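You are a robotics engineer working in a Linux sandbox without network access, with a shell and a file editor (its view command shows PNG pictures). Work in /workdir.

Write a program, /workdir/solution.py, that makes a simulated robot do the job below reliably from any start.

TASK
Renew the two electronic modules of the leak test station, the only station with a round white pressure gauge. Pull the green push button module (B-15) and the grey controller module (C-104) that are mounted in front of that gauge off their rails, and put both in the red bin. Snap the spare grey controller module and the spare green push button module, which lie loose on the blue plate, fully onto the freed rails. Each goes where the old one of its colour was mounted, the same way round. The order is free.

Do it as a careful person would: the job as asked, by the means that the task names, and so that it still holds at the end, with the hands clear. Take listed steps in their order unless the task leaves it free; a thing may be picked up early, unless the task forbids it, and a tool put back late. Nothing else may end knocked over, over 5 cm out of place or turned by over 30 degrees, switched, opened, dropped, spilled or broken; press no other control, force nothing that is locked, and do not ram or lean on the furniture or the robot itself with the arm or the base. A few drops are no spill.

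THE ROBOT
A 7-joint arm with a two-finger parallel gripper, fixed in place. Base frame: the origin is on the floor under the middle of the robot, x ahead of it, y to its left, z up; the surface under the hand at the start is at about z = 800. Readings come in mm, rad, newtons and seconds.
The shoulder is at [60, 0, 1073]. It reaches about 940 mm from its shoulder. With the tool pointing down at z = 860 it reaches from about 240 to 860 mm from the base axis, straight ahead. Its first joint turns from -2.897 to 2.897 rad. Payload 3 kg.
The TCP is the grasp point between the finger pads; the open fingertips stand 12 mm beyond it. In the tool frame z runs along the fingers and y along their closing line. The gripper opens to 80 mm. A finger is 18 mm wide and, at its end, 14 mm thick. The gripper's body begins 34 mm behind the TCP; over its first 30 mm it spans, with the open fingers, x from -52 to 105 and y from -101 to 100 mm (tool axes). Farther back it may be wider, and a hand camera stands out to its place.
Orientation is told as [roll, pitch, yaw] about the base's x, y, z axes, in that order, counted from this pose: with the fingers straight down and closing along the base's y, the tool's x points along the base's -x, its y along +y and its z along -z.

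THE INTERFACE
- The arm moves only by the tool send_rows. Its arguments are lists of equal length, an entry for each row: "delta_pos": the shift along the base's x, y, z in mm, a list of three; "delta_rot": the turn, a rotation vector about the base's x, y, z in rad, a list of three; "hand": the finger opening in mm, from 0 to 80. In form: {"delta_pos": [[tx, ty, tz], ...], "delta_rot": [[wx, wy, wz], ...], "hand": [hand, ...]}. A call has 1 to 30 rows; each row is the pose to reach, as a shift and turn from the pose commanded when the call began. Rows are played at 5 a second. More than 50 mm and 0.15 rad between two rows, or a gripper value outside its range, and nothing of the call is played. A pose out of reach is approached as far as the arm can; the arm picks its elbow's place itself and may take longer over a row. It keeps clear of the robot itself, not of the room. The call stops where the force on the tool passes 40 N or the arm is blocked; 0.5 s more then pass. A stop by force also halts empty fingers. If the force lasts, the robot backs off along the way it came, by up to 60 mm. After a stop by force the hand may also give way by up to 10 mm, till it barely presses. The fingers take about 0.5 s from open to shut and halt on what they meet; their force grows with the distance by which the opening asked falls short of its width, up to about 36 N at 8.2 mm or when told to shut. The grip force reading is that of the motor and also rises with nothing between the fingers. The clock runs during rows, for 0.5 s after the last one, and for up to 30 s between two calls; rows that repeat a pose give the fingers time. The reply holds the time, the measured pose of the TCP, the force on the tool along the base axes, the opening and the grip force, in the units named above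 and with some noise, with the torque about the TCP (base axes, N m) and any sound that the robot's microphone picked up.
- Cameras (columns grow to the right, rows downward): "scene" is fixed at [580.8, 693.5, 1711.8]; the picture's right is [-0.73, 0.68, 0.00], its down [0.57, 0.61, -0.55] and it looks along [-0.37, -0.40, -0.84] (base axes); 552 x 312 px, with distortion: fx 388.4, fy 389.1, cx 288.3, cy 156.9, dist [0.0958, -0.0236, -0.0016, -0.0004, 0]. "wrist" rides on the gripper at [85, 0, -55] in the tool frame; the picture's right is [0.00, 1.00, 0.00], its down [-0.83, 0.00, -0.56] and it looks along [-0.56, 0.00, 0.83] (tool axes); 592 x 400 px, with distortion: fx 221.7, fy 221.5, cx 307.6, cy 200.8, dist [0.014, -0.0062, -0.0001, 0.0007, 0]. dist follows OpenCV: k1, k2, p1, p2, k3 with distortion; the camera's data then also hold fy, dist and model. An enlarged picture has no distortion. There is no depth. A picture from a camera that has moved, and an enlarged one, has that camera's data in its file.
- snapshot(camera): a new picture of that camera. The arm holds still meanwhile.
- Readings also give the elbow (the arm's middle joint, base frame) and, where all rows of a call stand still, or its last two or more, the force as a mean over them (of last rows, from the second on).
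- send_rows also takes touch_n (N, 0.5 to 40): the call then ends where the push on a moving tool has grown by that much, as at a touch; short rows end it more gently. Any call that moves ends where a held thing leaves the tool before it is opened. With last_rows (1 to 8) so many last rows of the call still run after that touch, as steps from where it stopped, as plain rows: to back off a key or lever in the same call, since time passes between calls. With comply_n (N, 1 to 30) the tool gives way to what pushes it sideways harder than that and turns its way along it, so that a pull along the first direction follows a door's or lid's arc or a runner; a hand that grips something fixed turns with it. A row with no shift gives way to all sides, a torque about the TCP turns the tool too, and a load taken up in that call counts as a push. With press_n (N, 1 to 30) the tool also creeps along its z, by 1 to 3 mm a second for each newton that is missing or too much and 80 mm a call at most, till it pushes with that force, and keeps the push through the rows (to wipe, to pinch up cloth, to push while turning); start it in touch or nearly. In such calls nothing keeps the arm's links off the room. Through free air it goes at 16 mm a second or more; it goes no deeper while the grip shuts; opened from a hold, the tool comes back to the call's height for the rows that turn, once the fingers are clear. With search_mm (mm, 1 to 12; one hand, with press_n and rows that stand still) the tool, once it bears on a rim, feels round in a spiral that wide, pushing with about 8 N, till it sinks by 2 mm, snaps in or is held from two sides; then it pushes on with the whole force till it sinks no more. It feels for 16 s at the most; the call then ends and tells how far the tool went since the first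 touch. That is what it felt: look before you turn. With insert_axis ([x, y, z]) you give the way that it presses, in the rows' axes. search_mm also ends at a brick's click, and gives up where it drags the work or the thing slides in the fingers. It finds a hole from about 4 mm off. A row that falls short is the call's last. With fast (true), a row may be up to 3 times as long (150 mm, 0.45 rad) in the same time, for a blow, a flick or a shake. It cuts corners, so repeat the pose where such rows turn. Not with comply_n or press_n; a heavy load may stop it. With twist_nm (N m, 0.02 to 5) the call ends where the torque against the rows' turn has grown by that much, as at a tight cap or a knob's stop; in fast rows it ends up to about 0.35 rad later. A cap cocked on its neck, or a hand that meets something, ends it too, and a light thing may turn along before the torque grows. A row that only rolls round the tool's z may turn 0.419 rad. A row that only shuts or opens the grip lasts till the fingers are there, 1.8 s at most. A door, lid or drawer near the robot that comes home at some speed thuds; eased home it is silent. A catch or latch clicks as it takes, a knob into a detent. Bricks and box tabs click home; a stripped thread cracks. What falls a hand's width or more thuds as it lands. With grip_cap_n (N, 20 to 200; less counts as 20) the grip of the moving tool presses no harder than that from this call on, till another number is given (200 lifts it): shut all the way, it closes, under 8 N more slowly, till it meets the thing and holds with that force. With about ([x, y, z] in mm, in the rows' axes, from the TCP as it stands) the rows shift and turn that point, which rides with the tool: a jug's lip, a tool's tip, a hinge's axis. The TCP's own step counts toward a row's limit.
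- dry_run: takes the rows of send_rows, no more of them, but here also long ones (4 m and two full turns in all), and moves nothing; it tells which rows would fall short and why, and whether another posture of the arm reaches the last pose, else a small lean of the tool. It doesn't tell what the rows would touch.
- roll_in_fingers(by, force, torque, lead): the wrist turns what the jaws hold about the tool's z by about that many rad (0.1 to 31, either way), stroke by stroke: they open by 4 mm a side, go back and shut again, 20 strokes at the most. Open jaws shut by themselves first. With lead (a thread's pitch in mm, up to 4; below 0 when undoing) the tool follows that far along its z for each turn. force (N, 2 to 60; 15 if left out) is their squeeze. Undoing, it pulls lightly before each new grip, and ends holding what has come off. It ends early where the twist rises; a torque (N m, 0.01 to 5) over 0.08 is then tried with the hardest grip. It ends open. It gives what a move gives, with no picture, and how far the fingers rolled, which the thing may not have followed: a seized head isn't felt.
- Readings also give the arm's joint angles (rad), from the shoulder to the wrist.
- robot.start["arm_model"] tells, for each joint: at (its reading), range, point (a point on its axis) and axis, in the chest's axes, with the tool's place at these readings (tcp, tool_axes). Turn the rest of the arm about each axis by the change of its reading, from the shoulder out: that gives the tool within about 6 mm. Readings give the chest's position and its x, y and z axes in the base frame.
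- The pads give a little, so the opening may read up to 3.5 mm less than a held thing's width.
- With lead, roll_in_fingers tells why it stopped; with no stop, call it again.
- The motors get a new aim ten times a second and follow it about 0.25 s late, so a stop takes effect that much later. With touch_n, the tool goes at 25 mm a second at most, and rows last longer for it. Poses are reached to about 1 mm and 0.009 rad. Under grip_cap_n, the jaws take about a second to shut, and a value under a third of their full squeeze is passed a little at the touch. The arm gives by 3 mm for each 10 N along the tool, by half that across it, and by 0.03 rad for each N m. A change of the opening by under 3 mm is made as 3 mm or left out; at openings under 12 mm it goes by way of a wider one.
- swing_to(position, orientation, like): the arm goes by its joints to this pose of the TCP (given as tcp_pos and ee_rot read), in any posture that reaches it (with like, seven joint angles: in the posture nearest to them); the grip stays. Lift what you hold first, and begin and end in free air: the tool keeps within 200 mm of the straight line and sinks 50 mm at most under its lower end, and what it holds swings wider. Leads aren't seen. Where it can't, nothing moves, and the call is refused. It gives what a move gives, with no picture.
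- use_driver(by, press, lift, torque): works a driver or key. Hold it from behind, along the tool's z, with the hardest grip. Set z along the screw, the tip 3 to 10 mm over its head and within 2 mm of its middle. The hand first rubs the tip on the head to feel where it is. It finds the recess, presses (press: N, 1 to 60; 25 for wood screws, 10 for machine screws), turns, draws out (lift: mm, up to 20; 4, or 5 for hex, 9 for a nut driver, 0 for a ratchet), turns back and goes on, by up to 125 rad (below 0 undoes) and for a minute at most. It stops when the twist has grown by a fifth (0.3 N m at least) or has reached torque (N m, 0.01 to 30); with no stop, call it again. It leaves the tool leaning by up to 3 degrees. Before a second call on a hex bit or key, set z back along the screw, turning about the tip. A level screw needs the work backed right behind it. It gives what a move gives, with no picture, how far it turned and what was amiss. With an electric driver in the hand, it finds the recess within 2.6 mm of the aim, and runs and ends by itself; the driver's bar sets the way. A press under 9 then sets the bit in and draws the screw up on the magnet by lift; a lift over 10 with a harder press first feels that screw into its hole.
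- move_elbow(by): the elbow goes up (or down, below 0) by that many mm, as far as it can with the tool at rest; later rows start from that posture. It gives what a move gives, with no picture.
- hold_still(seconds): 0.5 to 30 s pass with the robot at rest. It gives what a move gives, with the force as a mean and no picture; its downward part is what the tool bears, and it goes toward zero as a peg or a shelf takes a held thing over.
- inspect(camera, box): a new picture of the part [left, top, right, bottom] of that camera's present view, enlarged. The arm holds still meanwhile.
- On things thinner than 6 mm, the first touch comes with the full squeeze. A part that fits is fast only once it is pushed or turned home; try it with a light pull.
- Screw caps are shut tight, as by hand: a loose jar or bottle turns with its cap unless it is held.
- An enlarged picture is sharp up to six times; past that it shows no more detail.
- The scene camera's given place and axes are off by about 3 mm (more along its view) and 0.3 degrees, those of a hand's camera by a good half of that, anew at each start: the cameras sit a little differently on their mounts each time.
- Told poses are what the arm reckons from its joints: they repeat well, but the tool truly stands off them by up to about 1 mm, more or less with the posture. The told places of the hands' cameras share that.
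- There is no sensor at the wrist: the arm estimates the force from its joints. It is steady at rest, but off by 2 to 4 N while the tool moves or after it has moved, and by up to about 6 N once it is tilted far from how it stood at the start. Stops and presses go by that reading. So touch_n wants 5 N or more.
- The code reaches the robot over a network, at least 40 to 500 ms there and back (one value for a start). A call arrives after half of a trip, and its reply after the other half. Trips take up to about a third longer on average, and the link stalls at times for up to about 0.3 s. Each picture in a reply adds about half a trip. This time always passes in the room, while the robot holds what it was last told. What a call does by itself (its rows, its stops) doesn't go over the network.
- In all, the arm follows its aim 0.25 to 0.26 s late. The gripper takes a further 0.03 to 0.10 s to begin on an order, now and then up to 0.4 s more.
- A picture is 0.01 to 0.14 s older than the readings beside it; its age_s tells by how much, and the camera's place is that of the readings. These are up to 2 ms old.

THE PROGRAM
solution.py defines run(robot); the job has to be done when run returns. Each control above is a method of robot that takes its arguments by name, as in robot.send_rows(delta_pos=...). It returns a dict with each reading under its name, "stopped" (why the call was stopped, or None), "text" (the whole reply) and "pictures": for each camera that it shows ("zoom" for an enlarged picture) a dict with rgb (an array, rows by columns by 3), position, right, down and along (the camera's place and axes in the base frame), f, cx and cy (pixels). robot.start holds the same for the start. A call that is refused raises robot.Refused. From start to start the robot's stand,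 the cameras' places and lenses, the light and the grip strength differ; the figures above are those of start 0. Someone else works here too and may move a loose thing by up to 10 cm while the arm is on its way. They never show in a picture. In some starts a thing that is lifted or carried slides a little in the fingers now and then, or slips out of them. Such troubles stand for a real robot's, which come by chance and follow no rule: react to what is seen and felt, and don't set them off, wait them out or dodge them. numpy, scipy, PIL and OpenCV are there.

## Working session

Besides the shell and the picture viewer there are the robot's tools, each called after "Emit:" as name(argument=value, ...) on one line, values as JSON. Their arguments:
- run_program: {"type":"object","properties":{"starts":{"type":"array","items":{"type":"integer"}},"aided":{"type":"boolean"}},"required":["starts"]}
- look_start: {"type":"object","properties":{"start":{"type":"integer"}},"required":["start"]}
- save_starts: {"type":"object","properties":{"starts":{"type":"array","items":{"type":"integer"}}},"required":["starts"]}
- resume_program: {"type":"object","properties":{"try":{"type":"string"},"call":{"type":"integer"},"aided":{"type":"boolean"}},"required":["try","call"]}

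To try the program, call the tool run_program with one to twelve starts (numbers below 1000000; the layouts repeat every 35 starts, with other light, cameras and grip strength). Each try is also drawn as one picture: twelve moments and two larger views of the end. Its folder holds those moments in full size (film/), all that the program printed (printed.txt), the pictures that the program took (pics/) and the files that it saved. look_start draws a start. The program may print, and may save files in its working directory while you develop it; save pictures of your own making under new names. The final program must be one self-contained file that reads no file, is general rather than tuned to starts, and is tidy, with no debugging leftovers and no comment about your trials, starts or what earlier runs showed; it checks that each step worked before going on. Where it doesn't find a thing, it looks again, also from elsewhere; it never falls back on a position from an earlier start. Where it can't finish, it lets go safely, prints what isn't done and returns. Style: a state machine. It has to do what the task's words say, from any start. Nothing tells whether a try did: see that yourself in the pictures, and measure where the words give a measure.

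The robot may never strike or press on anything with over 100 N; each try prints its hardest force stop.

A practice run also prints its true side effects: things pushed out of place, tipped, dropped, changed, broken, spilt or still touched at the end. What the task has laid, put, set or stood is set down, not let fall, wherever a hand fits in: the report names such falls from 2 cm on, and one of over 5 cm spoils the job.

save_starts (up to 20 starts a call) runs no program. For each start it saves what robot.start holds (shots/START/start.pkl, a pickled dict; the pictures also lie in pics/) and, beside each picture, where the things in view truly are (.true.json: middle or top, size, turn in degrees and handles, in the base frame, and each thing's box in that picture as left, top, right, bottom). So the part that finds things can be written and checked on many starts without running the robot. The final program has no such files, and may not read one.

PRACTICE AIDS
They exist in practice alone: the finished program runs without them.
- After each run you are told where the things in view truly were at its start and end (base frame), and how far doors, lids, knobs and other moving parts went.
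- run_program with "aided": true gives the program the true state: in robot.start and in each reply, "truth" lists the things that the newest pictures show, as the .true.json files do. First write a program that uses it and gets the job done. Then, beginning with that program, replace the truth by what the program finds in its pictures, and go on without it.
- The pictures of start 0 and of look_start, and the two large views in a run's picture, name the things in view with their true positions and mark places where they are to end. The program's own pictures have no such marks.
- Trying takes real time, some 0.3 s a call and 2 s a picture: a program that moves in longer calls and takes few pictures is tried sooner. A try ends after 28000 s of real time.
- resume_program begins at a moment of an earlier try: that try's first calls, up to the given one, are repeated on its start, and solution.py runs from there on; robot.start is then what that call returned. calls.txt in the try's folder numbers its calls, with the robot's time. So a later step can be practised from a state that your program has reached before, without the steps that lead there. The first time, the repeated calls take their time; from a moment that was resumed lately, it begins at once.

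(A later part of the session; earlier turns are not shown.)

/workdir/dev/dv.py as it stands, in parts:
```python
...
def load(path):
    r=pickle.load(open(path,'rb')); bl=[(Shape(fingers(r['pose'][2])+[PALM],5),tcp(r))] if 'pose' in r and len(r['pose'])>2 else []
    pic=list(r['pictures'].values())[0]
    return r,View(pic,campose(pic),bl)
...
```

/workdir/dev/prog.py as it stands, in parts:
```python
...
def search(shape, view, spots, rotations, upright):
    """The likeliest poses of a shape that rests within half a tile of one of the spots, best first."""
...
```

Emit:
run_program(starts=[26,27,28,29], aided=true)

```text
start 26: the program ran to its end; ended at 487 s after 118 calls; force stops 0; side effects: buttons spare is still touched; picture: runs/034_start26/film.png
truly, at the start (base frame, mm): push button module middle [377.0, 601.0, 901.0], turned -45.0 degrees; reject bin middle [392.0, 209.0, 862.0], turned -135.0 degrees; controller module middle [295.0, 649.0, 917.0], turned -45.0 degrees; spare run switch middle [163.0, 467.0, 887.0], turned to 0.0 degrees (shut 0.0, open 70.0); leak test run switch middle [304.0, 637.0, 963.0], turned to 70.0 degrees (shut 0.0, open 70.0); leak test data plug middle [233.0, 655.0, 917.0], turned -45.0 degrees; leak test stop button middle [371.0, 595.0, 920.0], slid to -0.0 (shut 0.0, open 3.0); leak test start button middle [355.0, 611.0, 920.0], slid to -0.0 (shut 0.0, open 3.0); spare start button middle [232.0, 392.0, 843.0], slid to -0.0 (shut 0.0, open 3.0); controller module middle [153.0, 479.0, 841.0], turned -45.0 degrees; spare stop button middle [248.0, 375.0, 843.0], slid to -0.0 (shut 0.0, open 3.0); push button module middle [254.0, 381.0, 825.0], turned -45.0 degrees; gauging data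 plug middle [478.0, 467.0, 917.0], turned -45.0 degrees; leak test data cable middle [215.0, 617.0, 847.0]; gauging data cable middle [418.0, 425.0, 855.0]; gauging run switch middle [549.0, 449.0, 963.0], turned to 70.0 degrees (shut 0.0, open 70.0)
truly, at the end (base frame, mm): leak test button rail middle [380.0, 603.0, 878.0], turned -45.0 degrees; push button module middle [341.0, 228.0, 829.0], turned -134.0 degrees; reject bin middle [392.0, 209.0, 862.0], turned -135.0 degrees; leak test controller rail middle [299.0, 653.0, 878.0], turned -45.0 degrees; controller module middle [295.0, 649.0, 917.0], turned -45.0 degrees; spare run switch middle [163.0, 467.0, 887.0], turned to 0.0 degrees (shut 0.0, open 70.0); leak test run switch middle [304.0, 637.0, 963.0], turned to 70.0 degrees (shut 0.0, open 70.0); controller module middle [153.0, 479.0, 841.0], turned -45.0 degrees; leak test stop button middle [335.0, 234.0, 848.0], slid to -0.0 (shut 0.0, open 3.0); leak test start button middle [351.0, 251.0, 848.0], slid to -0.0 (shut 0.0, open 3.0); gauging data plug middle [478.0, 467.0, 917.0], turned -45.0 degrees; gauging data cable middle [418.0, 425.0, 855.0]; leak test data plug middle [233.0, 655.0, 917.0], turned -45.0 degrees
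truly, parts that move: spare run switch turns from 0 (shut) to 70 (open) degrees: 0 at the start, 0 to 0 on the way, 0 at the end; leak test run switch turns from 0 (shut) to 70 (open) degrees: 70 at the start, 70 to 70 on the way, 70 at the end; leak test stop button slides from 0 (shut) to 3 (open) mm: -0 at the start, -0 to -0 on the way, -0 at the end; leak test start button slides from 0 (shut) to 3 (open) mm: -0 at the start, -0 to -0 on the way, -0 at the end; spare start button slides from 0 (shut) to 3 (open) mm: -0 at the start, -0 to -0 on the way, -0 at the end; spare stop button slides from 0 (shut) to 3 (open) mm: -0 at the start, -0 to -0 on the way, -0 at the end; gauging run switch turns from 0 (shut) to 70 (open) degrees: 70 at the start, 70 to 70 on the way, 70 at the end; pressure knob turns from 0 (shut) to 270 (open) degrees: 225 at the start, 225 to 225 on the way, 225 at the end
The old push button module slipped out of the fingers.
The spare push button module slipped out of the fingers.
Giving up: the spare push button module was not found again.
Not done: the spare push button module is not on its rail.
Not done: the old controller module is not in the bin.
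Not done: the spare controller module is not on its rail.

start 27: the program ran to its end; ended at 720 s after 367 calls; force stops 0; side effects: none; picture: runs/034_start27/film.png
truly, at the start (base frame, mm): leak test button rail middle [695.0, 108.0, 878.0], turned -90.0 degrees; push button module middle [692.0, 108.0, 901.0], turned -90.0 degrees; reject bin middle [425.0, -180.0, 862.0], turned 180.0 degrees; leak test controller rail middle [673.0, 200.0, 878.0], turned -90.0 degrees; controller module middle [667.0, 200.0, 917.0], turned -90.0 degrees; gauging run switch middle [706.0, -121.0, 963.0], turned to 70.0 degrees (shut 0.0, open 70.0); gauging stop button middle [706.0, -194.0, 920.0], slid to -0.0 (shut 0.0, open 3.0); gauging start button middle [706.0, -171.0, 920.0], slid to -0.0 (shut 0.0, open 3.0); light sensor stand middle [741.0, -298.0, 1021.0], turned -90.0 degrees; push button module middle [714.0, -194.0, 901.0], turned -90.0 degrees; gauging data plug middle [668.0, -58.0, 917.0], turned -90.0 degrees; controller module middle [707.0, -106.0, 917.0], turned -90.0 degrees; gauging data cable middle [596.0, -45.0, 855.0]; metal sensor stand middle [712.0, -483.0, 1032.0], turned -90.0 degrees; spare stop button middle [441.0, 40.0, 843.0], slid to -0.0 (shut 0.0, open 3.0); push button module middle [450.0, 40.0, 825.0], turned -90.0 degrees
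truly, at the end (base frame, mm): leak test button rail middle [695.0, 108.0, 878.0], turned -90.0 degrees; push button module middle [402.0, -131.0, 829.0], turned -178.0 degrees; reject bin middle [425.0, -180.0, 862.0], turned 180.0 degrees; leak test controller rail middle [673.0, 200.0, 878.0], turned -90.0 degrees; controller module middle [515.0, 236.0, 849.0], turned -53.0 degrees; spare run switch middle [437.0, 168.0, 887.0], turned to 0.0 degrees (shut 0.0, open 70.0); controller module middle [435.0, 183.0, 841.0], turned -79.0 degrees; leak test stop button middle [402.0, -122.0, 848.0], slid to -0.0 (shut 0.0, open 3.0); leak test start button middle [425.0, -122.0, 848.0], slid to -0.0 (shut 0.0, open 3.0); spare stop button middle [683.0, 108.0, 919.0], slid to -0.0 (shut 0.0, open 3.0); gauging data plug middle [668.0, -58.0, 917.0], turned -90.0 degrees; spare start button middle [683.0, 131.0, 919.0], slid to -0.0 (shut 0.0, open 3.0); leak test data plug middle [628.0, 248.0, 917.0], turned -90.0 degrees; gauging data cable middle [596.0, -45.0, 855.0]
truly, parts that move: gauging run switch turns from 0 (shut) to 70 (open) degrees: 70 at the start, 70 to 70 on the way, 70 at the end; gauging stop button slides from 0 (shut) to 3 (open) mm: -0 at the start, -0 to -0 on the way, -0 at the end; gauging start button slides from 0 (shut) to 3 (open) mm: -0 at the start, -0 to -0 on the way, -0 at the end; spare stop button slides from 0 (shut) to 3 (open) mm: -0 at the start, -0 to -0 on the way, -0 at the end; leak test run switch turns from 0 (shut) to 70 (open) degrees: 70 at the start, 68.9 to 70 on the way, 69.6 at the end; leak test start button slides from 0 (shut) to 3 (open) mm: -0 at the start, -0 to -0 on the way, -0 at the end; leak test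 stop button slides from 0 (shut) to 3 (open) mm: -0 at the start, -0 to -0 on the way, -0 at the end; pressure knob turns from 0 (shut) to 270 (open) degrees: 225 at the start, 225 to 225 on the way, 225 at the end
The old push button module slipped out of the fingers.
The spare push button module slipped out of the fingers.
The old controller module slipped out of the fingers.
Giving up: approach keeps failing.
Not done: the old controller module is not in the bin.
Not done: the spare controller module is not on its rail.

start 28: the program ran to its end; ended at 646 s after 253 calls; force stops 0; side effects: buttons1 was dropped, not set down; push button module was let fall 16 cm into its place; picture: runs/034_start28/film.png
truly, at the start (base frame, mm): push button module middle [377.0, 601.0, 901.0], turned -45.0 degrees; reject bin middle [392.0, 209.0, 862.0], turned -135.0 degrees; controller module middle [295.0, 649.0, 917.0], turned -45.0 degrees; spare run switch middle [163.0, 467.0, 887.0], turned to 0.0 degrees (shut 0.0, open 70.0); controller module middle [153.0, 479.0, 841.0], turned -45.0 degrees; leak test data plug middle [233.0, 655.0, 917.0], turned -45.0 degrees; leak test run switch middle [304.0, 637.0, 963.0], turned to 70.0 degrees (shut 0.0, open 70.0); leak test data cable middle [215.0, 617.0, 847.0]; spare start button middle [232.0, 392.0, 843.0], slid to -0.0 (shut 0.0, open 3.0); spare stop button middle [248.0, 375.0, 843.0], slid to -0.0 (shut 0.0, open 3.0); leak test start button middle [355.0, 611.0, 920.0], slid to -0.0 (shut 0.0, open 3.0); leak test stop button middle [371.0, 595.0, 920.0], slid to -0.0 (shut 0.0, open 3.0); push button module middle [254.0, 381.0, 825.0], turned -45.0 degrees
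truly, at the end (base frame, mm): push button module middle [325.0, 385.0, 825.0], turned -65.0 degrees; reject bin middle [393.0, 207.0, 862.0], turned -135.0 degrees; leak test controller rail middle [299.0, 653.0, 878.0], turned -45.0 degrees; controller module middle [352.0, 247.0, 845.0], turned -136.0 degrees; leak test run switch middle [341.0, 237.0, 891.0], turned to 70.0 degrees (shut 0.0, open 70.0); leak test start button middle [308.0, 402.0, 844.0], slid to -0.0 (shut 0.0, open 3.0); leak test stop button middle [318.0, 382.0, 844.0], slid to -0.0 (shut 0.0, open 3.0); spare run switch middle [304.0, 638.0, 963.0], turned to 0.0 degrees (shut 0.0, open 70.0); spare stop button middle [371.0, 595.0, 919.0], slid to -0.0 (shut 0.0, open 3.0); spare start button middle [355.0, 611.0, 920.0], slid to -0.0 (shut 0.0, open 3.0); gauging data plug middle [478.0, 467.0, 917.0], turned -45.0 degrees; gauging data cable middle [415.0, 428.0, 856.0]; leak test data plug middle [233.0, 655.0, 917.0], turned -45.0 degrees
truly, parts that move: spare run switch turns from 0 (shut) to 70 (open) degrees: 0 at the start, 0 to 0 on the way, 0 at the end; leak test run switch turns from 0 (shut) to 70 (open) degrees: 70 at the start, 70 to 70 on the way, 70 at the end; spare start button slides from 0 (shut) to 3 (open) mm: -0 at the start, -0 to -0 on the way, -0 at the end; spare stop button slides from 0 (shut) to 3 (open) mm: -0 at the start, -0 to -0 on the way, -0 at the end; leak test start button slides from 0 (shut) to 3 (open) mm: -0 at the start, -0 to -0 on the way, -0 at the end; leak test stop button slides from 0 (shut) to 3 (open) mm: -0 at the start, -0 to -0 on the way, -0 at the end; pressure knob turns from 0 (shut) to 270 (open) degrees: 225 at the start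, 225 to 225 on the way, 225 at the end; gauging run switch turns from 0 (shut) to 70 (open) degrees: 70 at the start, 70 to 70 on the way, 70 at the end
The old push button module slipped out of the fingers.
The spare push button module slipped out of the fingers.
The old controller module slipped out of the fingers.
The spare controller module slipped out of the fingers.
Giving up: the old push button module lies where the hand cannot take it.
Not done: the old push button module is not in the bin.

start 29: the program ran to its end; ended at 1801 s after 601 calls; force stops 0; side effects: controller spare tipped; picture: runs/034_start29/film.png
truly, at the start (base frame, mm): push button module middle [377.0, 601.0, 901.0], turned -45.0 degrees; reject bin middle [392.0, 209.0, 862.0], turned -135.0 degrees; controller module middle [294.0, 649.0, 917.0], turned -45.0 degrees; spare run switch middle [163.0, 467.0, 887.0], turned to 0.0 degrees (shut 0.0, open 70.0); controller module middle [153.0, 479.0, 841.0], turned -45.0 degrees; spare start button middle [232.0, 392.0, 843.0], slid to -0.0 (shut 0.0, open 3.0); spare stop button middle [248.0, 376.0, 843.0], slid to -0.0 (shut 0.0, open 3.0); leak test data plug middle [233.0, 655.0, 917.0], turned -45.0 degrees; push button module middle [254.0, 382.0, 825.0], turned -45.0 degrees
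truly, at the end (base frame, mm): leak test button rail middle [379.0, 603.0, 878.0], turned -45.0 degrees; push button module middle [344.0, 240.0, 828.0], turned 47.0 degrees; reject bin middle [392.0, 209.0, 862.0], turned -135.0 degrees; leak test controller rail middle [298.0, 653.0, 878.0], turned -45.0 degrees; controller module middle [406.0, 173.0, 839.0], turned -125.0 degrees; controller module middle [264.0, 492.0, 835.0], turned 38.0 degrees; spare stop button middle [370.0, 595.0, 919.0], slid to -0.0 (shut 0.0, open 3.0); gauging data plug middle [478.0, 467.0, 917.0], turned -45.0 degrees; spare start button middle [354.0, 612.0, 919.0], slid to -0.0 (shut 0.0, open 3.0); leak test data plug middle [233.0, 655.0, 917.0], turned -45.0 degrees; gauging data cable middle [418.0, 425.0, 855.0]
truly, parts that move: spare run switch turns from 0 (shut) to 70 (open) degrees: 0 at the start, 0 to 0 on the way, 0 at the end; spare start button slides from 0 (shut) to 3 (open) mm: -0 at the start, -0 to -0 on the way, -0 at the end; spare stop button slides from 0 (shut) to 3 (open) mm: -0 at the start, -0 to -0 on the way, -0 at the end; leak test run switch turns from 0 (shut) to 70 (open) degrees: 70 at the start, 70 to 70 on the way, 70 at the end; leak test start button slides from 0 (shut) to 3 (open) mm: -0 at the start, -0 to 0.3 on the way, -0 at the end; leak test stop button slides from 0 (shut) to 3 (open) mm: -0 at the start, -0 to -0 on the way, -0 at the end; pressure knob turns from 0 (shut) to 270 (open) degrees: 225 at the start, 225 to 225 on the way, 225 at the end; gauging run switch turns from 0 (shut) to 70 (open) degrees: 70 at the start, 70 to 70 on the way, 70 at the end
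The old push button module slipped out of the fingers.
The spare push button module slipped out of the fingers.
The spare push button module slipped out of the fingers.
The old controller module slipped out of the fingers.
The spare controller module slipped out of the fingers.
The spare controller module slipped out of the fingers.
The spare controller module slipped out of the fingers.
The spare controller module slipped out of the fingers.
The spare controller module slipped out of the fingers.
Giving up: approach keeps failing.
Not done: the spare controller module is not on its rail.
```

```bash
cd /workdir/dev && for s in 26 28; do echo "=== $s"; grep -v 'confirm\|^    #' ../runs/034_start$s/trace.txt | cut -c1-190; done
```

```text
=== 26
#0 0 find_station None
  #4 find_gauge [ 423.2  786.5 1030.7] cam [ 85.5  -0.6 -54.1] 2s
#9 8.0 find_loose_things None
#17 23.9 choose_task None
  #17 plan_grasp po mounting 0s
#17 23.9 approach po
#21 57.0 grip po
#27 66.9 lift po
  #28 see_load True [-0.1 -9.9 28.3][-0.4 -0.1 -0.3] 0s
#29 69.7 bin_old po
  DROP po [692.5  97.4 982.2]
  !! Dropped()
#30 71.9 find_lost po
  #43 examine [691.5 109.8 907.7] -> [692.1 108.7 906. ] up[ 0  0 10] x[10  0  0] 21s
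#43 116.8 choose_task po
  #43 plan_grasp po mounting 0s
#43 116.8 approach po
#47 143.2 grip po
#53 153.2 lift po
  #54 see_load True [-0.1 -9.8 28.1][-0.2  0.   0.2] 0s
#55 156.0 bin_old po
  #57 choose_release [-26.2  47.6  48.9][ 6.3 18.9 -0. ] 2s
  #59 see_load True [-0.2 -9.8 27.9][-0.7  0.   0.2] 0s
#67 181.5 check_bin po
#70 183.6 choose_task po
  #71 plan_grasp ps mounting 0s
#71 183.6 approach ps
#75 193.6 grip ps
#81 203.4 lift ps
  #82 see_load True [ -0.1 -10.1  27.7][-0.2 -0.1 -0.1] 0s
#83 206.3 seat_spare ps
  DROP ps [611.7  75.4 981.6]
  !! Dropped()
#84 209.9 find_lost ps
  #96 examine [771.2  82.  883.7] -> None 38s
  #102 examine [558.9 222.9 828.8] -> None 44s
  #106 examine [620.8 243.1 887.9] -> None 43s
  #110 examine [620.4 155.3 888.2] -> None 41s
  !! Stuck('the spare push button module was not found again')
#114 449.9 finish ps
=== 28
#0 0 find_station None
  #4 find_gauge [ 426.   781.7 1032.2] cam [ 86.   -1.1 -57. ] 2s
#9 8.6 find_loose_things None
#17 24.2 choose_task None
  #17 plan_grasp po mounting 0s
#17 24.2 approach po
#21 56.7 grip po
#27 66.0 lift po
  #28 see_load True [-0.  -9.7 28.1][-0.1 -0.1  0.3] 0s
#29 68.7 bin_old po
  #31 choose_release [-26.   47.5  48.9][ 6.3 18.9 -0. ] 2s
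  DROP po [515.5 -17.1 991.4]
  !! Dropped()
#32 75.8 find_lost po
  #47 examine [501.3  -8.2 832.4] -> [504.7  -8.1 821.9] up[ 0  0 10] x[ 9 -3  0] 21s
#47 122.9 choose_task po
  #47 plan_grasp po False 5s
  #50 plan_grasp ps w71 c0.52 tool [443.6  74.1 826. ] up[  0   0 -10] x[ -2 -10   0] lay [ 438.2 -433.6  823.6] up[ 0  0 10] x[10  0  0] 1s
#50 122.9 approach ps
#54 155.3 grip ps
#60 164.6 lift ps
  #61 see_load True [ 0.  26.  25.8][-0.1  0.2  0.1] 0s
#62 167.2 lay_spare ps
  #66 see_load True [ 0.  26.  25.7][-0.2  0.2  0.1] 0s
#73 186.5 choose_task ps
  #73 plan_grasp po False 5s
  #74 plan_grasp ps mounting 0s
#74 186.5 approach ps
#79 198.2 grip ps
#85 207.5 lift ps
  #86 see_load True [  0.1 -10.5  28. ][ 0.1  0.  -0.4] 0s
#87 210.2 seat_spare ps
  DROP ps [ 472.3 -370.7  982.2]
  !! Dropped()
#88 213.1 find_lost ps
  #102 examine [ 469.4 -384.1  823.6] -> [ 468.7 -385.1  823.1] up[ 0  0 10] x[10 -3  0] 21s
#102 260.8 choose_task ps
  #102 plan_grasp po False 5s
  #103 plan_grasp ps mounting 0s
#103 260.8 approach ps
#107 291.8 grip ps
#113 301.2 lift ps
  #114 see_load True [  0.  -10.6  28.2][ 0.4 -0.1 -0. ] 0s
#115 303.8 seat_spare ps
  #117 see_load True [  0.  -10.5  28.2][ 0.5 -0.1 -0. ] 0s
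  #122 see_load True [ -0.  -10.5  28.2][ 0.5 -0.1 -0. ] 0s
  #128 see_load True [ -0.  -10.5  28.2][ 0.4 -0.1 -0. ] 0s
  #129 push_home True [ 0.2  0.3 -0.3] 0s
#131 334.7 check_seat ps
#133 335.9 choose_task ps
  #133 plan_grasp po False 6s
  #133 plan_grasp co mounting 0s
#133 335.9 approach co
#137 346.2 grip co
#143 355.5 lift co
  #144 see_load True [ 0.1 -0.5 65.4][-0.3 -0.1 -0.2] 0s
#145 358.2 bin_old co
  DROP co [671.5 200.9 998.8]
  !! Dropped()
#146 360.1 find_lost co
  #159 examine [604.6  50.5 944.9] -> None 31s
  #163 examine [664.7 198.7 926.1] -> [667.9 200.5 923. ] up[ 0  0 10] x[10  0  0] 12s
#163 435.8 choose_task co
  #163 plan_grasp po False 5s
  #163 plan_grasp co mounting 0s
#163 435.8 approach co
#167 458.3 grip co
#173 467.8 lift co
  #174 see_load True [ 0.1  0.  66.2][-0.3 -0.1  0.4] 0s
#175 470.4 bin_old co
  #177 choose_release [-0.1 53.  70.4][ 0. -0.  0.] 0s
  #179 see_load True [ 0.1  0.2 66.2][-0.3 -0.1  0.4] 0s
#187 493.3 check_bin co
#190 495.1 choose_task co
  #190 plan_grasp po False 6s
  #191 plan_grasp cs mounting 0s
#191 495.1 approach cs
#195 509.1 grip cs
#201 518.3 lift cs
  #202 see_load True [ 0.1 -0.3 65.5][-0.1 -0.1  0.2] 0s
#203 521.0 seat_spare cs
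  DROP cs [451.6 179.2 984.9]
  !! Dropped()
#204 523.1 find_lost cs
  #218 examine [442.  179.3 850.8] -> [448.3 180.2 841.6] up[ 0  0 10] x[10  0  0] 14s
#218 565.0 choose_task cs
  #218 plan_grasp po False 5s
  #219 plan_grasp cs mounting 0s
#219 565.0 approach cs
#223 589.9 grip cs
#229 599.1 lift cs
  #230 see_load True [ 0.1  0.3 65.8][-0.2 -0.1  0.2] 0s
#231 601.8 seat_spare cs
  #233 see_load True [ 0.1  0.  65.8][-0.1 -0.1  0.2] 0s
  #238 see_load True [ 0.1  0.  65.8][ 0.  -0.1  0.2] 0s
  #244 see_load True [ 0.1  0.  65.8][ 0.  -0.1  0.2] 0s
  #245 push_home True [0.2 0.9 0.2] 0s
#247 631.0 check_seat cs
#249 632.0 choose_task cs
  #249 plan_grasp po False 5s
  !! Stuck('the old push button module lies where the hand cannot take it')
#249 632.0 finish po
```

View /workdir/runs/034_start26/film.png

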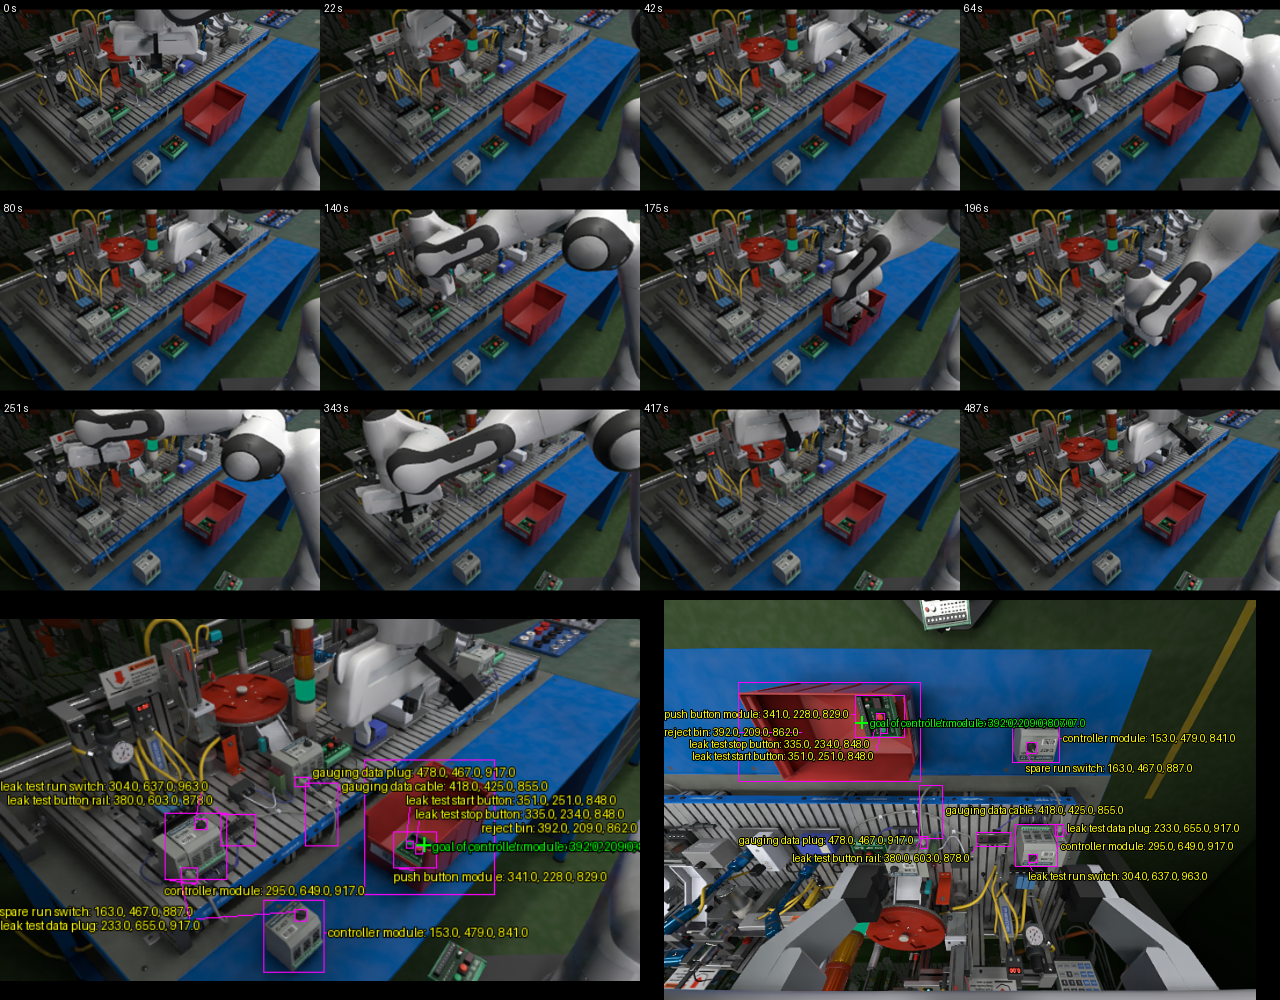

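```bash
cd /workdir/dev && for s in 27; do echo "=== $s"; awk '/DROP co/{f=1} f' ../runs/034_start$s/trace.txt | cut -c1-190 | head -90; done
```

```text
=== 27
  DROP co [ 645.4  200.7 1020.3]
  !! Dropped()
#147 346.7 find_lost co
  #152 confirm [ 424.3 -180.6  864.7] up[ 0  0 10] x[10  0  0] q0.61 0s
  #153 confirm [446.9 181.1 843.8] up[-1  0 10] x[10  0 -1] q0.24 0s
  #155 confirm [435.8 182.1 842.6] up[ 0  0 10] x[10  2  0] q0.86 0s
  #161 examine [511.1 244.9 818.4] -> [519.  235.6 844.5] up[  0  -3 -10] x[-8 -6  0] 14s
#161 383.9 choose_task co
  #162 plan_grasp co w70 c0.12 tool [513.3 238.5 869.1] up[  0  -1 -10] x[-8 -6  0] 0s
#162 383.9 approach co
  #164 confirm [519.7 235.2 845.2] up[  0  -3 -10] x[-8 -6  0] q0.73 0s
  #166 confirm [519.8 235.6 845.9] up[  0  -3 -10] x[-8 -6  0] q0.75 0s
#166 403.2 grip co
#172 412.3 back_off co
  #176 confirm [ 424.6 -180.2  865.1] up[ 0  0 10] x[10  0  0] q0.61 0s
  #177 confirm [435.8 182.8 843. ] up[ 0  0 10] x[10  2  0] q0.86 0s
  #178 confirm [519.9 235.3 844.6] up[  0  -3 -10] x[-8 -6  0] q0.76 0s
#178 418.5 choose_task co
  #179 plan_grasp co w70 c0.13 tool [514.  238.6 869. ] up[  0   1 -10] x[8 6 0] 0s
#179 418.5 approach co
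  #182 confirm [520.  235.3 845.5] up[  0  -3 -10] x[-8 -6  0] q0.76 0s
  #184 confirm [519.5 235.4 845.9] up[  0  -3 -10] x[-8 -6  0] q0.79 0s
#184 431.1 grip co
#190 440.2 back_off co
  #195 confirm [ 424.4 -180.3  865.1] up[ 0  0 10] x[10  0  0] q0.60 0s
  #196 confirm [435.7 182.2 842.9] up[ 0  0 10] x[10  2  0] q0.87 0s
  #197 confirm [520.  235.5 844.4] up[  0  -3 -10] x[-8 -6  0] q0.76 0s
#197 452.1 choose_task co
  #198 plan_grasp co w64 c0.20 tool [524.2 226.1 882.6] up[  0   0 -10] x[ 6 -8  0] 0s
#198 452.1 approach co
  #201 confirm [519.5 236.5 845.1] up[  0  -3 -10] x[-8 -6  0] q0.73 0s
  #203 confirm [519.7 236.6 845.1] up[  0  -3 -10] x[-8 -6  0] q0.77 0s
#203 461.7 grip co
#209 470.8 back_off co
  #214 confirm [ 424.7 -180.7  864.5] up[ 0  0 10] x[10  0  0] q0.61 0s
  #215 confirm [436.  182.3 842.7] up[ 0  0 10] x[10  2  0] q0.86 0s
  #216 confirm [518.1 235.1 844.6] up[  0  -3 -10] x[-8 -6  0] q0.77 0s
#216 480.1 choose_task co
  #217 plan_grasp co w64 c0.20 tool [522.2 225.8 882.8] up[  0   0 -10] x[-6  8  0] 0s
#217 480.1 approach co
  #219 confirm [518.  236.2 846.3] up[  0  -3 -10] x[-8 -6  0] q0.73 0s
  #221 confirm [517.1 235.6 844.7] up[  0  -3 -10] x[-8 -6  0] q0.76 0s
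#221 487.0 grip co
#227 496.5 back_off co
  #231 confirm [ 424.2 -180.5  865. ] up[ 0  0 10] x[10  0  0] q0.60 0s
  #232 confirm [435.5 182.7 842.7] up[ 0  0 10] x[10  2  0] q0.87 0s
  #233 confirm [515.9 235.3 844.5] up[  0  -3 -10] x[-8 -6  0] q0.77 0s
#233 503.0 choose_task co
  #234 plan_grasp co w70 c0.29 tool [522.7 248.4 868.8] up[  0  -1 -10] x[-8 -6  0] 0s
#234 503.0 approach co
  #236 confirm [516.8 235.1 845.2] up[  0  -3 -10] x[-8 -6  0] q0.72 0s
  #238 confirm [516.3 235.5 846.1] up[  0  -3 -10] x[-8 -6  0] q0.71 0s
#238 510.2 grip co
#244 519.2 back_off co
  #248 confirm [ 424.4 -179.8  864.7] up[ 0  0 10] x[10  0  0] q0.61 0s
  #249 confirm [435.7 183.  843. ] up[ 0  0 10] x[10  2  0] q0.86 0s
  #250 confirm [516.3 235.5 845. ] up[  0  -3 -10] x[-8 -6  0] q0.77 0s
#250 525.6 choose_task co
  #251 plan_grasp co w70 c0.29 tool [523.  248.6 869.3] up[  0   1 -10] x[8 6 0] 0s
#251 525.6 approach co
  #254 confirm [516.2 235.3 845.4] up[  0  -3 -10] x[-8 -6  0] q0.74 0s
  #256 confirm [516.3 235.1 845.8] up[  0  -3 -10] x[-8 -6  0] q0.79 0s
#256 538.3 grip co
#262 547.4 back_off co
  #267 confirm [ 424.  -180.9  864.8] up[ 0  0 10] x[10  0  0] q0.61 0s
  #268 confirm [436.1 181.8 842.5] up[ 0  0 10] x[10  2  0] q0.86 0s
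  #269 confirm [517.2 233.8 844.1] up[  0  -3 -10] x[-8 -6  0] q0.77 0s
#269 559.0 choose_task co
  #270 plan_grasp co w70 c0.39 tool [498.7 227.3 868.7] up[  0  -1 -10] x[-8 -6  0] 1s
#270 559.0 approach co
  #272 confirm [516.6 234.5 845.4] up[  0  -3 -10] x[-8 -6  0] q0.71 0s
  #274 confirm [516.5 234.6 846.1] up[  0  -3 -10] x[-8 -6  0] q0.73 0s
#274 566.3 grip co
#280 575.7 back_off co
  #284 confirm [ 424.2 -181.4  864.2] up[ 0  0 10] x[10  0  0] q0.61 0s
  #285 confirm [435.6 182.3 842.6] up[ 0  0 10] x[10  2  0] q0.86 0s
  #286 confirm [516.8 234.4 844.3] up[  0  -3 -10] x[-8 -6  0] q0.77 0s
#286 582.1 choose_task co
  #287 plan_grasp co w70 c0.39 tool [498.3 227.8 869. ] up[  0   1 -10] x[8 6 0] 1s
#287 582.1 approach co
  #290 confirm [516.8 235.5 845.9] up[  0  -3 -10] x[-8 -6  0] q0.76 0s
  #292 confirm [517.1 235.2 845.8] up[  0  -3 -10] x[-8 -6  0] q0.74 0s
#292 595.0 grip co
#298 604.1 back_off co
  #303 confirm [ 424.7 -180.7  864.1] up[ 0  0 10] x[10  0  0] q0.62 0s
  #304 confirm [435.9 182.3 842.7] up[ 0  0 10] x[10  2  0] q0.86 0s
  #305 confirm [517.  234.  844.6] up[  0  -3 -10] x[-8 -6  0] q0.76 0s
#305 615.9 choose_task co
  #306 plan_grasp co w70 c0.45 tool [511.9 237.9 869. ] up[-3  1 -9] x[ 8  5 -3] 1s
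#306 615.9 approach co
```

```bash
cd /workdir/dev && for s in 29; do echo "=== $s"; grep -v 'confirm' ../runs/034_start$s/trace.txt | awk '/DROP ps/{f=1} f' | cut -c1-200 | head -230; done
```

```text
=== 29
  DROP ps [ 438.3 -436.7  913.3]
  !! Dropped()
#121 289.7 find_lost ps
  #133 examine [ 438.5 -418.9  825. ] -> [ 441.1 -420.4  823. ] up[ 0  0 10] x[10  0  0] 20s
#133 339.3 choose_task ps
  #134 plan_grasp ps mounting 0s
#134 339.3 approach ps
    #136 elbow -0.469 -0.469
#139 366.7 grip ps
#145 376.9 lift ps
  #146 see_load True [-0.1 -9.6 27.7][-0.  -0.  -0.2] 0s
#147 379.9 seat_spare ps
    #148 381.4 [569.1  77.  981.2] F [ 0.6  0.1 -0.9] w 60.0 {} stopped in row 5: the held thing left the tool; th ['heard: thud'] [-236.  -495.7   77.2]
  !! Dropped()
#148 381.4 find_lost ps
  #160 examine [ 434.  -414.7  816.3] -> [ 432.6 -413.   822.5] up[ 0  0 10] x[10 -1  0] 21s
#160 427.8 choose_task ps
  #161 plan_grasp ps mounting 0s
#161 427.8 approach ps
#165 454.7 grip ps
#171 464.9 lift ps
  #172 see_load True [ -0.1 -10.3  28. ][-0.1  0.2  0. ] 3s
#173 471.0 seat_spare ps
  #176 see_load True [ -0.1 -10.3  28. ][-0.1  0.2  0. ] 0s
  #181 see_load True [ -0.1 -10.3  28. ][-0.1  0.2  0. ] 0s
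    #185 491.8 [384.4 593.8 907.2] F [0.5 1.  0.1] w 70.6 {'touch_n': 12} stopped in row 17: touch b [] [0.1 0.4 3. ]
    #186 497.2 [383.9 593.9 904. ] F [0.2 0.1 0.8] w 70.6 {'touch_n': 21} stopped in row 23: touch b ['heard: snap'] [-0.1  0.7 -0.2]
  #187 see_load True [ -0.1 -10.3  28. ][-0.1  0.2  0. ] 0s
    #188 500.0 [383.9 593.9 904. ] F [ 0.3  0.  -0.6] w 70.6 {'touch_n': 6} stopped in row 9: touch by [] [-0.1  0.7 -0.3]
  #188 push_home True [-0.1  0.7 -0.3] 0s
#190 504.8 check_seat ps
#192 506.2 choose_task ps
  #192 plan_grasp co mounting 0s
#192 506.2 approach co
#196 511.5 grip co
#202 521.6 lift co
  #203 see_load True [-0.  -0.  65.5][-0.3 -0.2  0.1] 0s
    #204 524.5 [296.  651.5 957.7] F [ 1.5  1.6 -3.8] w 64.0 {}  ['heard: pop'] 
#204 524.5 bin_old co
  #206 choose_release [  2.3 -43.6  76.6][-18.9   6.3   0. ] 13s
  DROP co [ 584.3  121.  1021. ]
  !! Dropped()
#207 541.9 find_lost co
  #221 examine [492.4  56.9 852.2] -> [496.6  55.5 833.1] up[ 0 10  0] x[-3 -9  0] 14s
#221 583.6 choose_task co
  #222 plan_grasp co w64 c0.07 tool [494.   53.4 855.1] up[  0   0 -10] x[ 9 -3  0] 0s
#222 583.6 approach co
#227 606.7 grip co
#233 617.0 lift co
  #234 see_load True [ 0.  21.6 45.5][ -0.4 126.4 127.8] 0s
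#235 619.9 bin_old co
  #237 choose_release [ -2.5 -24.6  81.1][-12.6  12.6   0. ] 23s
  #240 see_load True [-0.  21.5 45.2][ -0.4 127.1 127.1] 0s
    #246 666.3 [407.5 189.2 871.7] F [ 1.  -0.4 -3.3] w 64.0 {'touch_n': 7} stopped in row 14: touch b [] 
#248 671.0 check_bin co
#251 672.9 choose_task co
  #252 plan_grasp cs mounting 0s
#252 672.9 approach cs
#256 681.5 grip cs
#262 691.8 lift cs
  #263 see_load True [ 0.   0.1 65.9][ 0.  -0.1 -0.1] 0s
#264 694.7 seat_spare cs
  DROP cs [ 633.3  197.9 1020. ]
  !! Dropped()
#265 698.4 find_lost cs
    #272 elbow 0.471 0.471
  #277 examine [606.8  31.3 944.8] -> None 28s
    #281 elbow 0.534 0.534
    #284 elbow 0.482 0.272
  #287 examine [372.3 180.2 825.7] -> [381.4 186.6 833. ] up[  0 -10   0] x[-4 -9  0] 12s
#287 818.6 choose_task cs
  #290 plan_grasp cs w64 c1.20 tool [400.7 176.1 854.2] up[ 7  0 -7] x[-6  3  7] lay [438.7 214.  843.7] up[ 0  0 10] x[10  0  0] 1s
#290 818.6 approach cs
#295 841.9 grip cs
#301 852.0 lift cs
  #302 see_load True [ -0.2 -21.3  64.5][43.6 -0.  -0. ] 1s
#303 856.5 lay_spare cs
    #307 elbow -0.745 -0.745
  #308 see_load True [ -0.1 -21.3  64.4][43.7 -0.  -0. ] 2s
    #313 877.7 [139.3 482.2 864. ] F [-0.3  1.4  2.1] w 64.0 {'touch_n': 7} stopped in row 7: touch by [] 
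#315 882.4 choose_task cs
  #316 plan_grasp cs mounting 0s
#316 882.4 approach cs
#320 889.4 grip cs
#326 899.5 lift cs
  #327 see_load True [-0.   0.4 65. ][0.  0.1 0.2] 0s
#328 902.3 seat_spare cs
    #329 903.7 [ 125.   497.6 1004. ] F [ 0.5  0.3 -1.7] w 52.8 {} stopped in row 4: the held thing left the tool; th [] [-229.2   12.2   63. ]
  !! Dropped()
#329 903.7 find_lost cs
  #340 examine [445.1 226.1 843.7] -> [447.9 226.3 841.9] up[ 0  0 10] x[10 -3  0] 12s
#340 942.1 choose_task cs
  #341 plan_grasp cs mounting 0s
#341 942.1 approach cs
#345 959.6 grip cs
#351 969.7 lift cs
  #352 see_load True [ 0.  -0.3 65.2][ 0.5 -0.1  0.3] 0s
#353 972.7 seat_spare cs
    #354 976.0 [ 299.3  650.4 1023.6] F [ 1.6  0.3 -1.9] w 52.8 {} stopped in row 11: the held thing left the tool; t [] [ 1.  -2.3 82.4]
  !! Dropped()
#354 976.0 find_lost cs
  #365 examine [479.2 274.1 836. ] -> [479.7 274.1 832.8] up[-10   0   0] x[  0   0 -10] 13s
#365 1012.2 choose_task cs
  #370 plan_grasp cs w70 c0.03 tool [479.8 272.6 848.9] up[  0   0 -10] x[ -1 -10   0] lay [438.7 134.  835.3] up[-10   0   0] x[  0   0 -10] 3s
#370 1012.2 approach cs
#374 1035.2 grip cs
#380 1045.5 lift cs
  #381 see_load True [-19.4  -0.3  41.9][ 68.6 -68.4 -69.9] 2s
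#382 1050.4 lay_spare cs
    #384 1054.7 [180.7 438.5 959.4] F [ 1.1 -0.2 -0.9] w 58.8 {} stopped in row 7: the held thing left the tool; th ['heard: thud'] 
  !! Dropped()
#384 1054.7 find_lost cs
    #393 elbow 0.454 0.454
  #396 examine [431.4 120.4 827.2] -> [433.6 120.7 832.8] up[-10   0   0] x[  0   0 -10] 12s
#396 1093.1 choose_task cs
  #399 plan_grasp cs w70 c1.35 tool [432.8 142.7 847.9] up[ 8  0 -6] x[ 0 -6  8] lay [438.7 134.  843.7] up[ 0  0 10] x[ 0 10  0] 2s
#399 1093.1 approach cs
#403 1116.0 grip cs
#409 1126.0 lift cs
  #410 see_load True [-17.   -0.2  64.7][ 26.5 -27.1 -87.1] 0s
#411 1128.9 lay_spare cs
    #413 1134.5 [ 187.1  429.9 1036. ] F [ 0.3  0.3 -0.8] w 58.8 {} stopped in row 14: the held thing left the tool; t ['heard: thud'] 
  !! Dropped()
#413 1134.5 find_lost cs
    #420 elbow 0.475 0.199
  #425 examine [535.7 109.1 835.2] -> [538.7 111.1 833.1] up[ 0 10  0] x[ 1 10  0] 14s
#425 1175.2 choose_task cs
  #430 plan_grasp cs w64 c0.07 tool [540.8 113.6 855.1] up[  0   0 -10] x[10 -1  0] lay [438.7 134.  835.2] up[ 0 10  0] x[10  0  0] 3s
#430 1175.2 approach cs
#435 1202.1 find_lost cs
    #445 elbow 0.473 0.471
  #448 examine [596.7  18.2 944.7] -> None 34s
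    #450 elbow 0.623 0.623
    #453 elbow 0.464 0.464
  #454 examine [535.2 110.5 843.7] -> [538.7 111.1 833. ] up[ 0 10  0] x[ 1 10  0] 13s
#454 1281.3 choose_task cs
  #459 plan_grasp cs w64 c0.06 tool [540.8 113.5 855. ] up[  0   0 -10] x[10 -1  0] lay [438.7 134.  835.2] up[ 0 10  0] x[10  0  0] 2s
#459 1281.3 approach cs
    #462 elbow 0.469 0.469
#465 1309.2 find_lost cs
    #471 elbow 0.522 0.319
    #476 elbow 0.475 0.475
  #479 examine [600.   17.7 944.7] -> None 27s
    #481 elbow 0.623 0.623
    #484 elbow 0.468 0.469
  #485 examine [536.3 110.4 835.2] -> [538.6 111.3 833.2] up[ 0 10  0] x[ 1 10  0] 13s
#485 1384.5 choose_task cs
  #490 plan_grasp cs w64 c0.06 tool [540.7 113.7 855.2] up[  0   0 -10] x[10 -1  0] lay [438.7 134.  835.2] up[ 0 10  0] x[10  0  0] 2s
#490 1384.5 approach cs
    #493 elbow 0.475 0.475
#494 1408.1 find_lost cs
    #500 elbow 0.55 0.126
  #507 examine [596.3  18.9 944.7] -> None 32s
  #511 examine [538.6 108.4 835.2] -> [538.7 111.3 833. ] up[ 0 10  0] x[ 1 10  0] 13s
#511 1485.4 choose_task cs
  #516 plan_grasp cs w64 c0.06 tool [540.8 113.8 855. ] up[  0   0 -10] x[10 -1  0] lay [438.7 134.  835.2] up[ 0 10  0] x[10  0  0] 2s
#516 1485.4 approach cs
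#521 1511.0 find_lost cs
    #529 elbow 0.466 0.208
  #534 examine [596.6  18.1 944.7] -> None 33s
  #540 examine [539.1 110.5 835.2] -> [538.4 111.3 833.8] up[ 0 10  0] x[ 1 10  0] 14s
#540 1601.6 choose_task cs
  #545 plan_grasp cs w64 c0.06 tool [540.5 113.8 855.8] up[  0   0 -10] x[10 -1  0] lay [438.7 134.  835.2] up[ 0 10  0] x[10  0  0] 3s
#545 1601.6 approach cs
#550 1628.2 find_lost cs
    #558 elbow 0.565 0.422
  #563 examine [596.6  18.3 944.7] -> None 33s
    #565 elbow 0.595 0.595
  #568 examine [535.9 107.7 835.2] -> [538.6 111.5 833. ] up[ 0 10  0] x[ 1 10  0] 14s
#568 1708.3 choose_task cs
  #573 plan_grasp cs w64 c0.06 tool [540.7 114.  855.1] up[  0   0 -10] x[10 -1  0] lay [438.7 134.  835.2] up[ 0 10  0] x[10  0  0] 2s
#573 1708.3 approach cs
#578 1734.7 find_lost cs
    #584 elbow 0.515 0.311
    #589 elbow 0.592 0.592
  #592 examine [536.3 108.1 835.2] -> [538.3 111.4 833.4] up[ 0 10  0] x[ 1 10  0] 13s
#592 1775.7 choose_task cs
  #597 plan_grasp cs w64 c0.07 tool [540.4 113.9 855.4] up[  0   0 -10] x[10 -1  0] lay [438.7 134.  835.2] up[ 0 10  0] x[10  0  0] 2s
#597 1775.7 finish cs
```

```bash
cd /workdir/dev && cat > t30.py <<'EOF'
import pickle, glob, numpy as np, re
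rows = []
for f in sorted(glob.glob('../runs/*/log.pkl')):
    try: log = pickle.load(open(f, 'rb'))
    except Exception as e: continue
    held = None; carries = []; forces = []
    for n, (name, kw, r) in enumerate(log):
        if name != 'send_rows': continue
        h = kw['hand']
        w = r['gripper_width']
        if held is None and w > h[-1] + 6 and max(h) == min(h):
            held = dict(t=r['time_s'], p=np.array(r['tcp_pos']), way=0., w=w, tm=0); forces.append(r['gripper_force']); continue
        if held is not None:
            p = np.array(r['tcp_pos'])
            m = re.search(r'row (\d+)', r['stopped'] or '')
            k = int(m.group(1)) if m else len(h)
            d = np.r_[[np.zeros(3)], kw['delta_pos']][:k + 1]
            held['way'] += np.linalg.norm(np.diff(d, axis=0), axis=1).sum(); held['tm'] += .2 * k
            if max(h) > held['w']:
                carries.append('ok' if min(h) > held['w'] else 'forced'); held = None
            elif 'left the tool' in (r['stopped'] or '') or w < held['w'] - 5:
                carries.append('SLIP(w%.0f %.0fmm %.1fs rows%.1fs z+%.0f)' % (held['w'], held['way'], r['time_s'] - held['t'], held['tm'], p[2] - held['p'][2])); held = None
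    s = ' '.join(carries).replace('forced', 'f').replace('ok', '.')
    print(f.split('/')[2], '%.0fN' % np.median(forces) if forces else '', s)
EOF
python3 t30.py
```

```text
014_start2 31N .
015_start0 36N . . . .
015_start2 31N . . . .
017_start1  
017_start10 36N . SLIP(w71 155mm 1.4s rows0.8s z+148) . . .
017_start11 24N . . . .
017_start3 40N . . . .
018_start1 23N . . . .
018_start13 31N .
018_start14 41N . . . .
018_start15 32N . . . .
018_start16 25N . . . .
018_start17 39N .
020_start13 31N . . . .
020_start15 32N . . . .
020_start17 40N . . . .
021_start0 36N .
021_start1 23N .
021_start2 31N .
021_start6 22N .
022_start2 31N f
023_start2 31N . f . f f .
023_start4 27N f f .
023_start5 22N SLIP(w71 98mm 5.2s rows2.6s z+78) f . f . f . SLIP(w64 155mm 1.7s rows0.8s z+150) f .
023_start7 42N f
024_start4 27N f f . . . . . . . f . f . .
024_start7 42N f . f . . f f .
024_start8 23N f f . f . f .
024_start9 30N f . f f
025_start7 42N f . f . . f f .
026_start7 42N f . f . . f f .
027_start9 30N f . f . . . . . . . . . . . .
028_start9 30N f . f . . . .
029_start9 30N f . f . . .
030_start9 30N f . f . . . . f . f .
031_start10 36N . . . .
031_start2 31N . . . .
031_start7 42N . . . .
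032_start18 31N f . f . f . f . .
032_start19 28N f . f . . f . f .
032_start20 24N f SLIP(w71 492mm 22.1s rows13.0s z+-35) f . f . f .
032_start21 37N f . f . . f . f .
033_start22 43N . . . .
033_start23 37N . . . .
033_start24 32N . . . .
033_start25 30N . . . .
034_start26 29N f . f
034_start27 29N f . f . f . . . . . . . . . . .
034_start28 37N f . f . f . f .
034_start29 35N f . . f SLIP(w71 195mm 4.5s rows2.8s z+153) . f . f . SLIP(w64 154mm 4.2s rows2.6s z+139) SLIP(w64 378mm 6.3s rows4.0s z+158) SLIP(w70 393mm 9.2s rows4.6s z+108) SLIP(w70 199mm 8.5s rows6.0s z+187)
```

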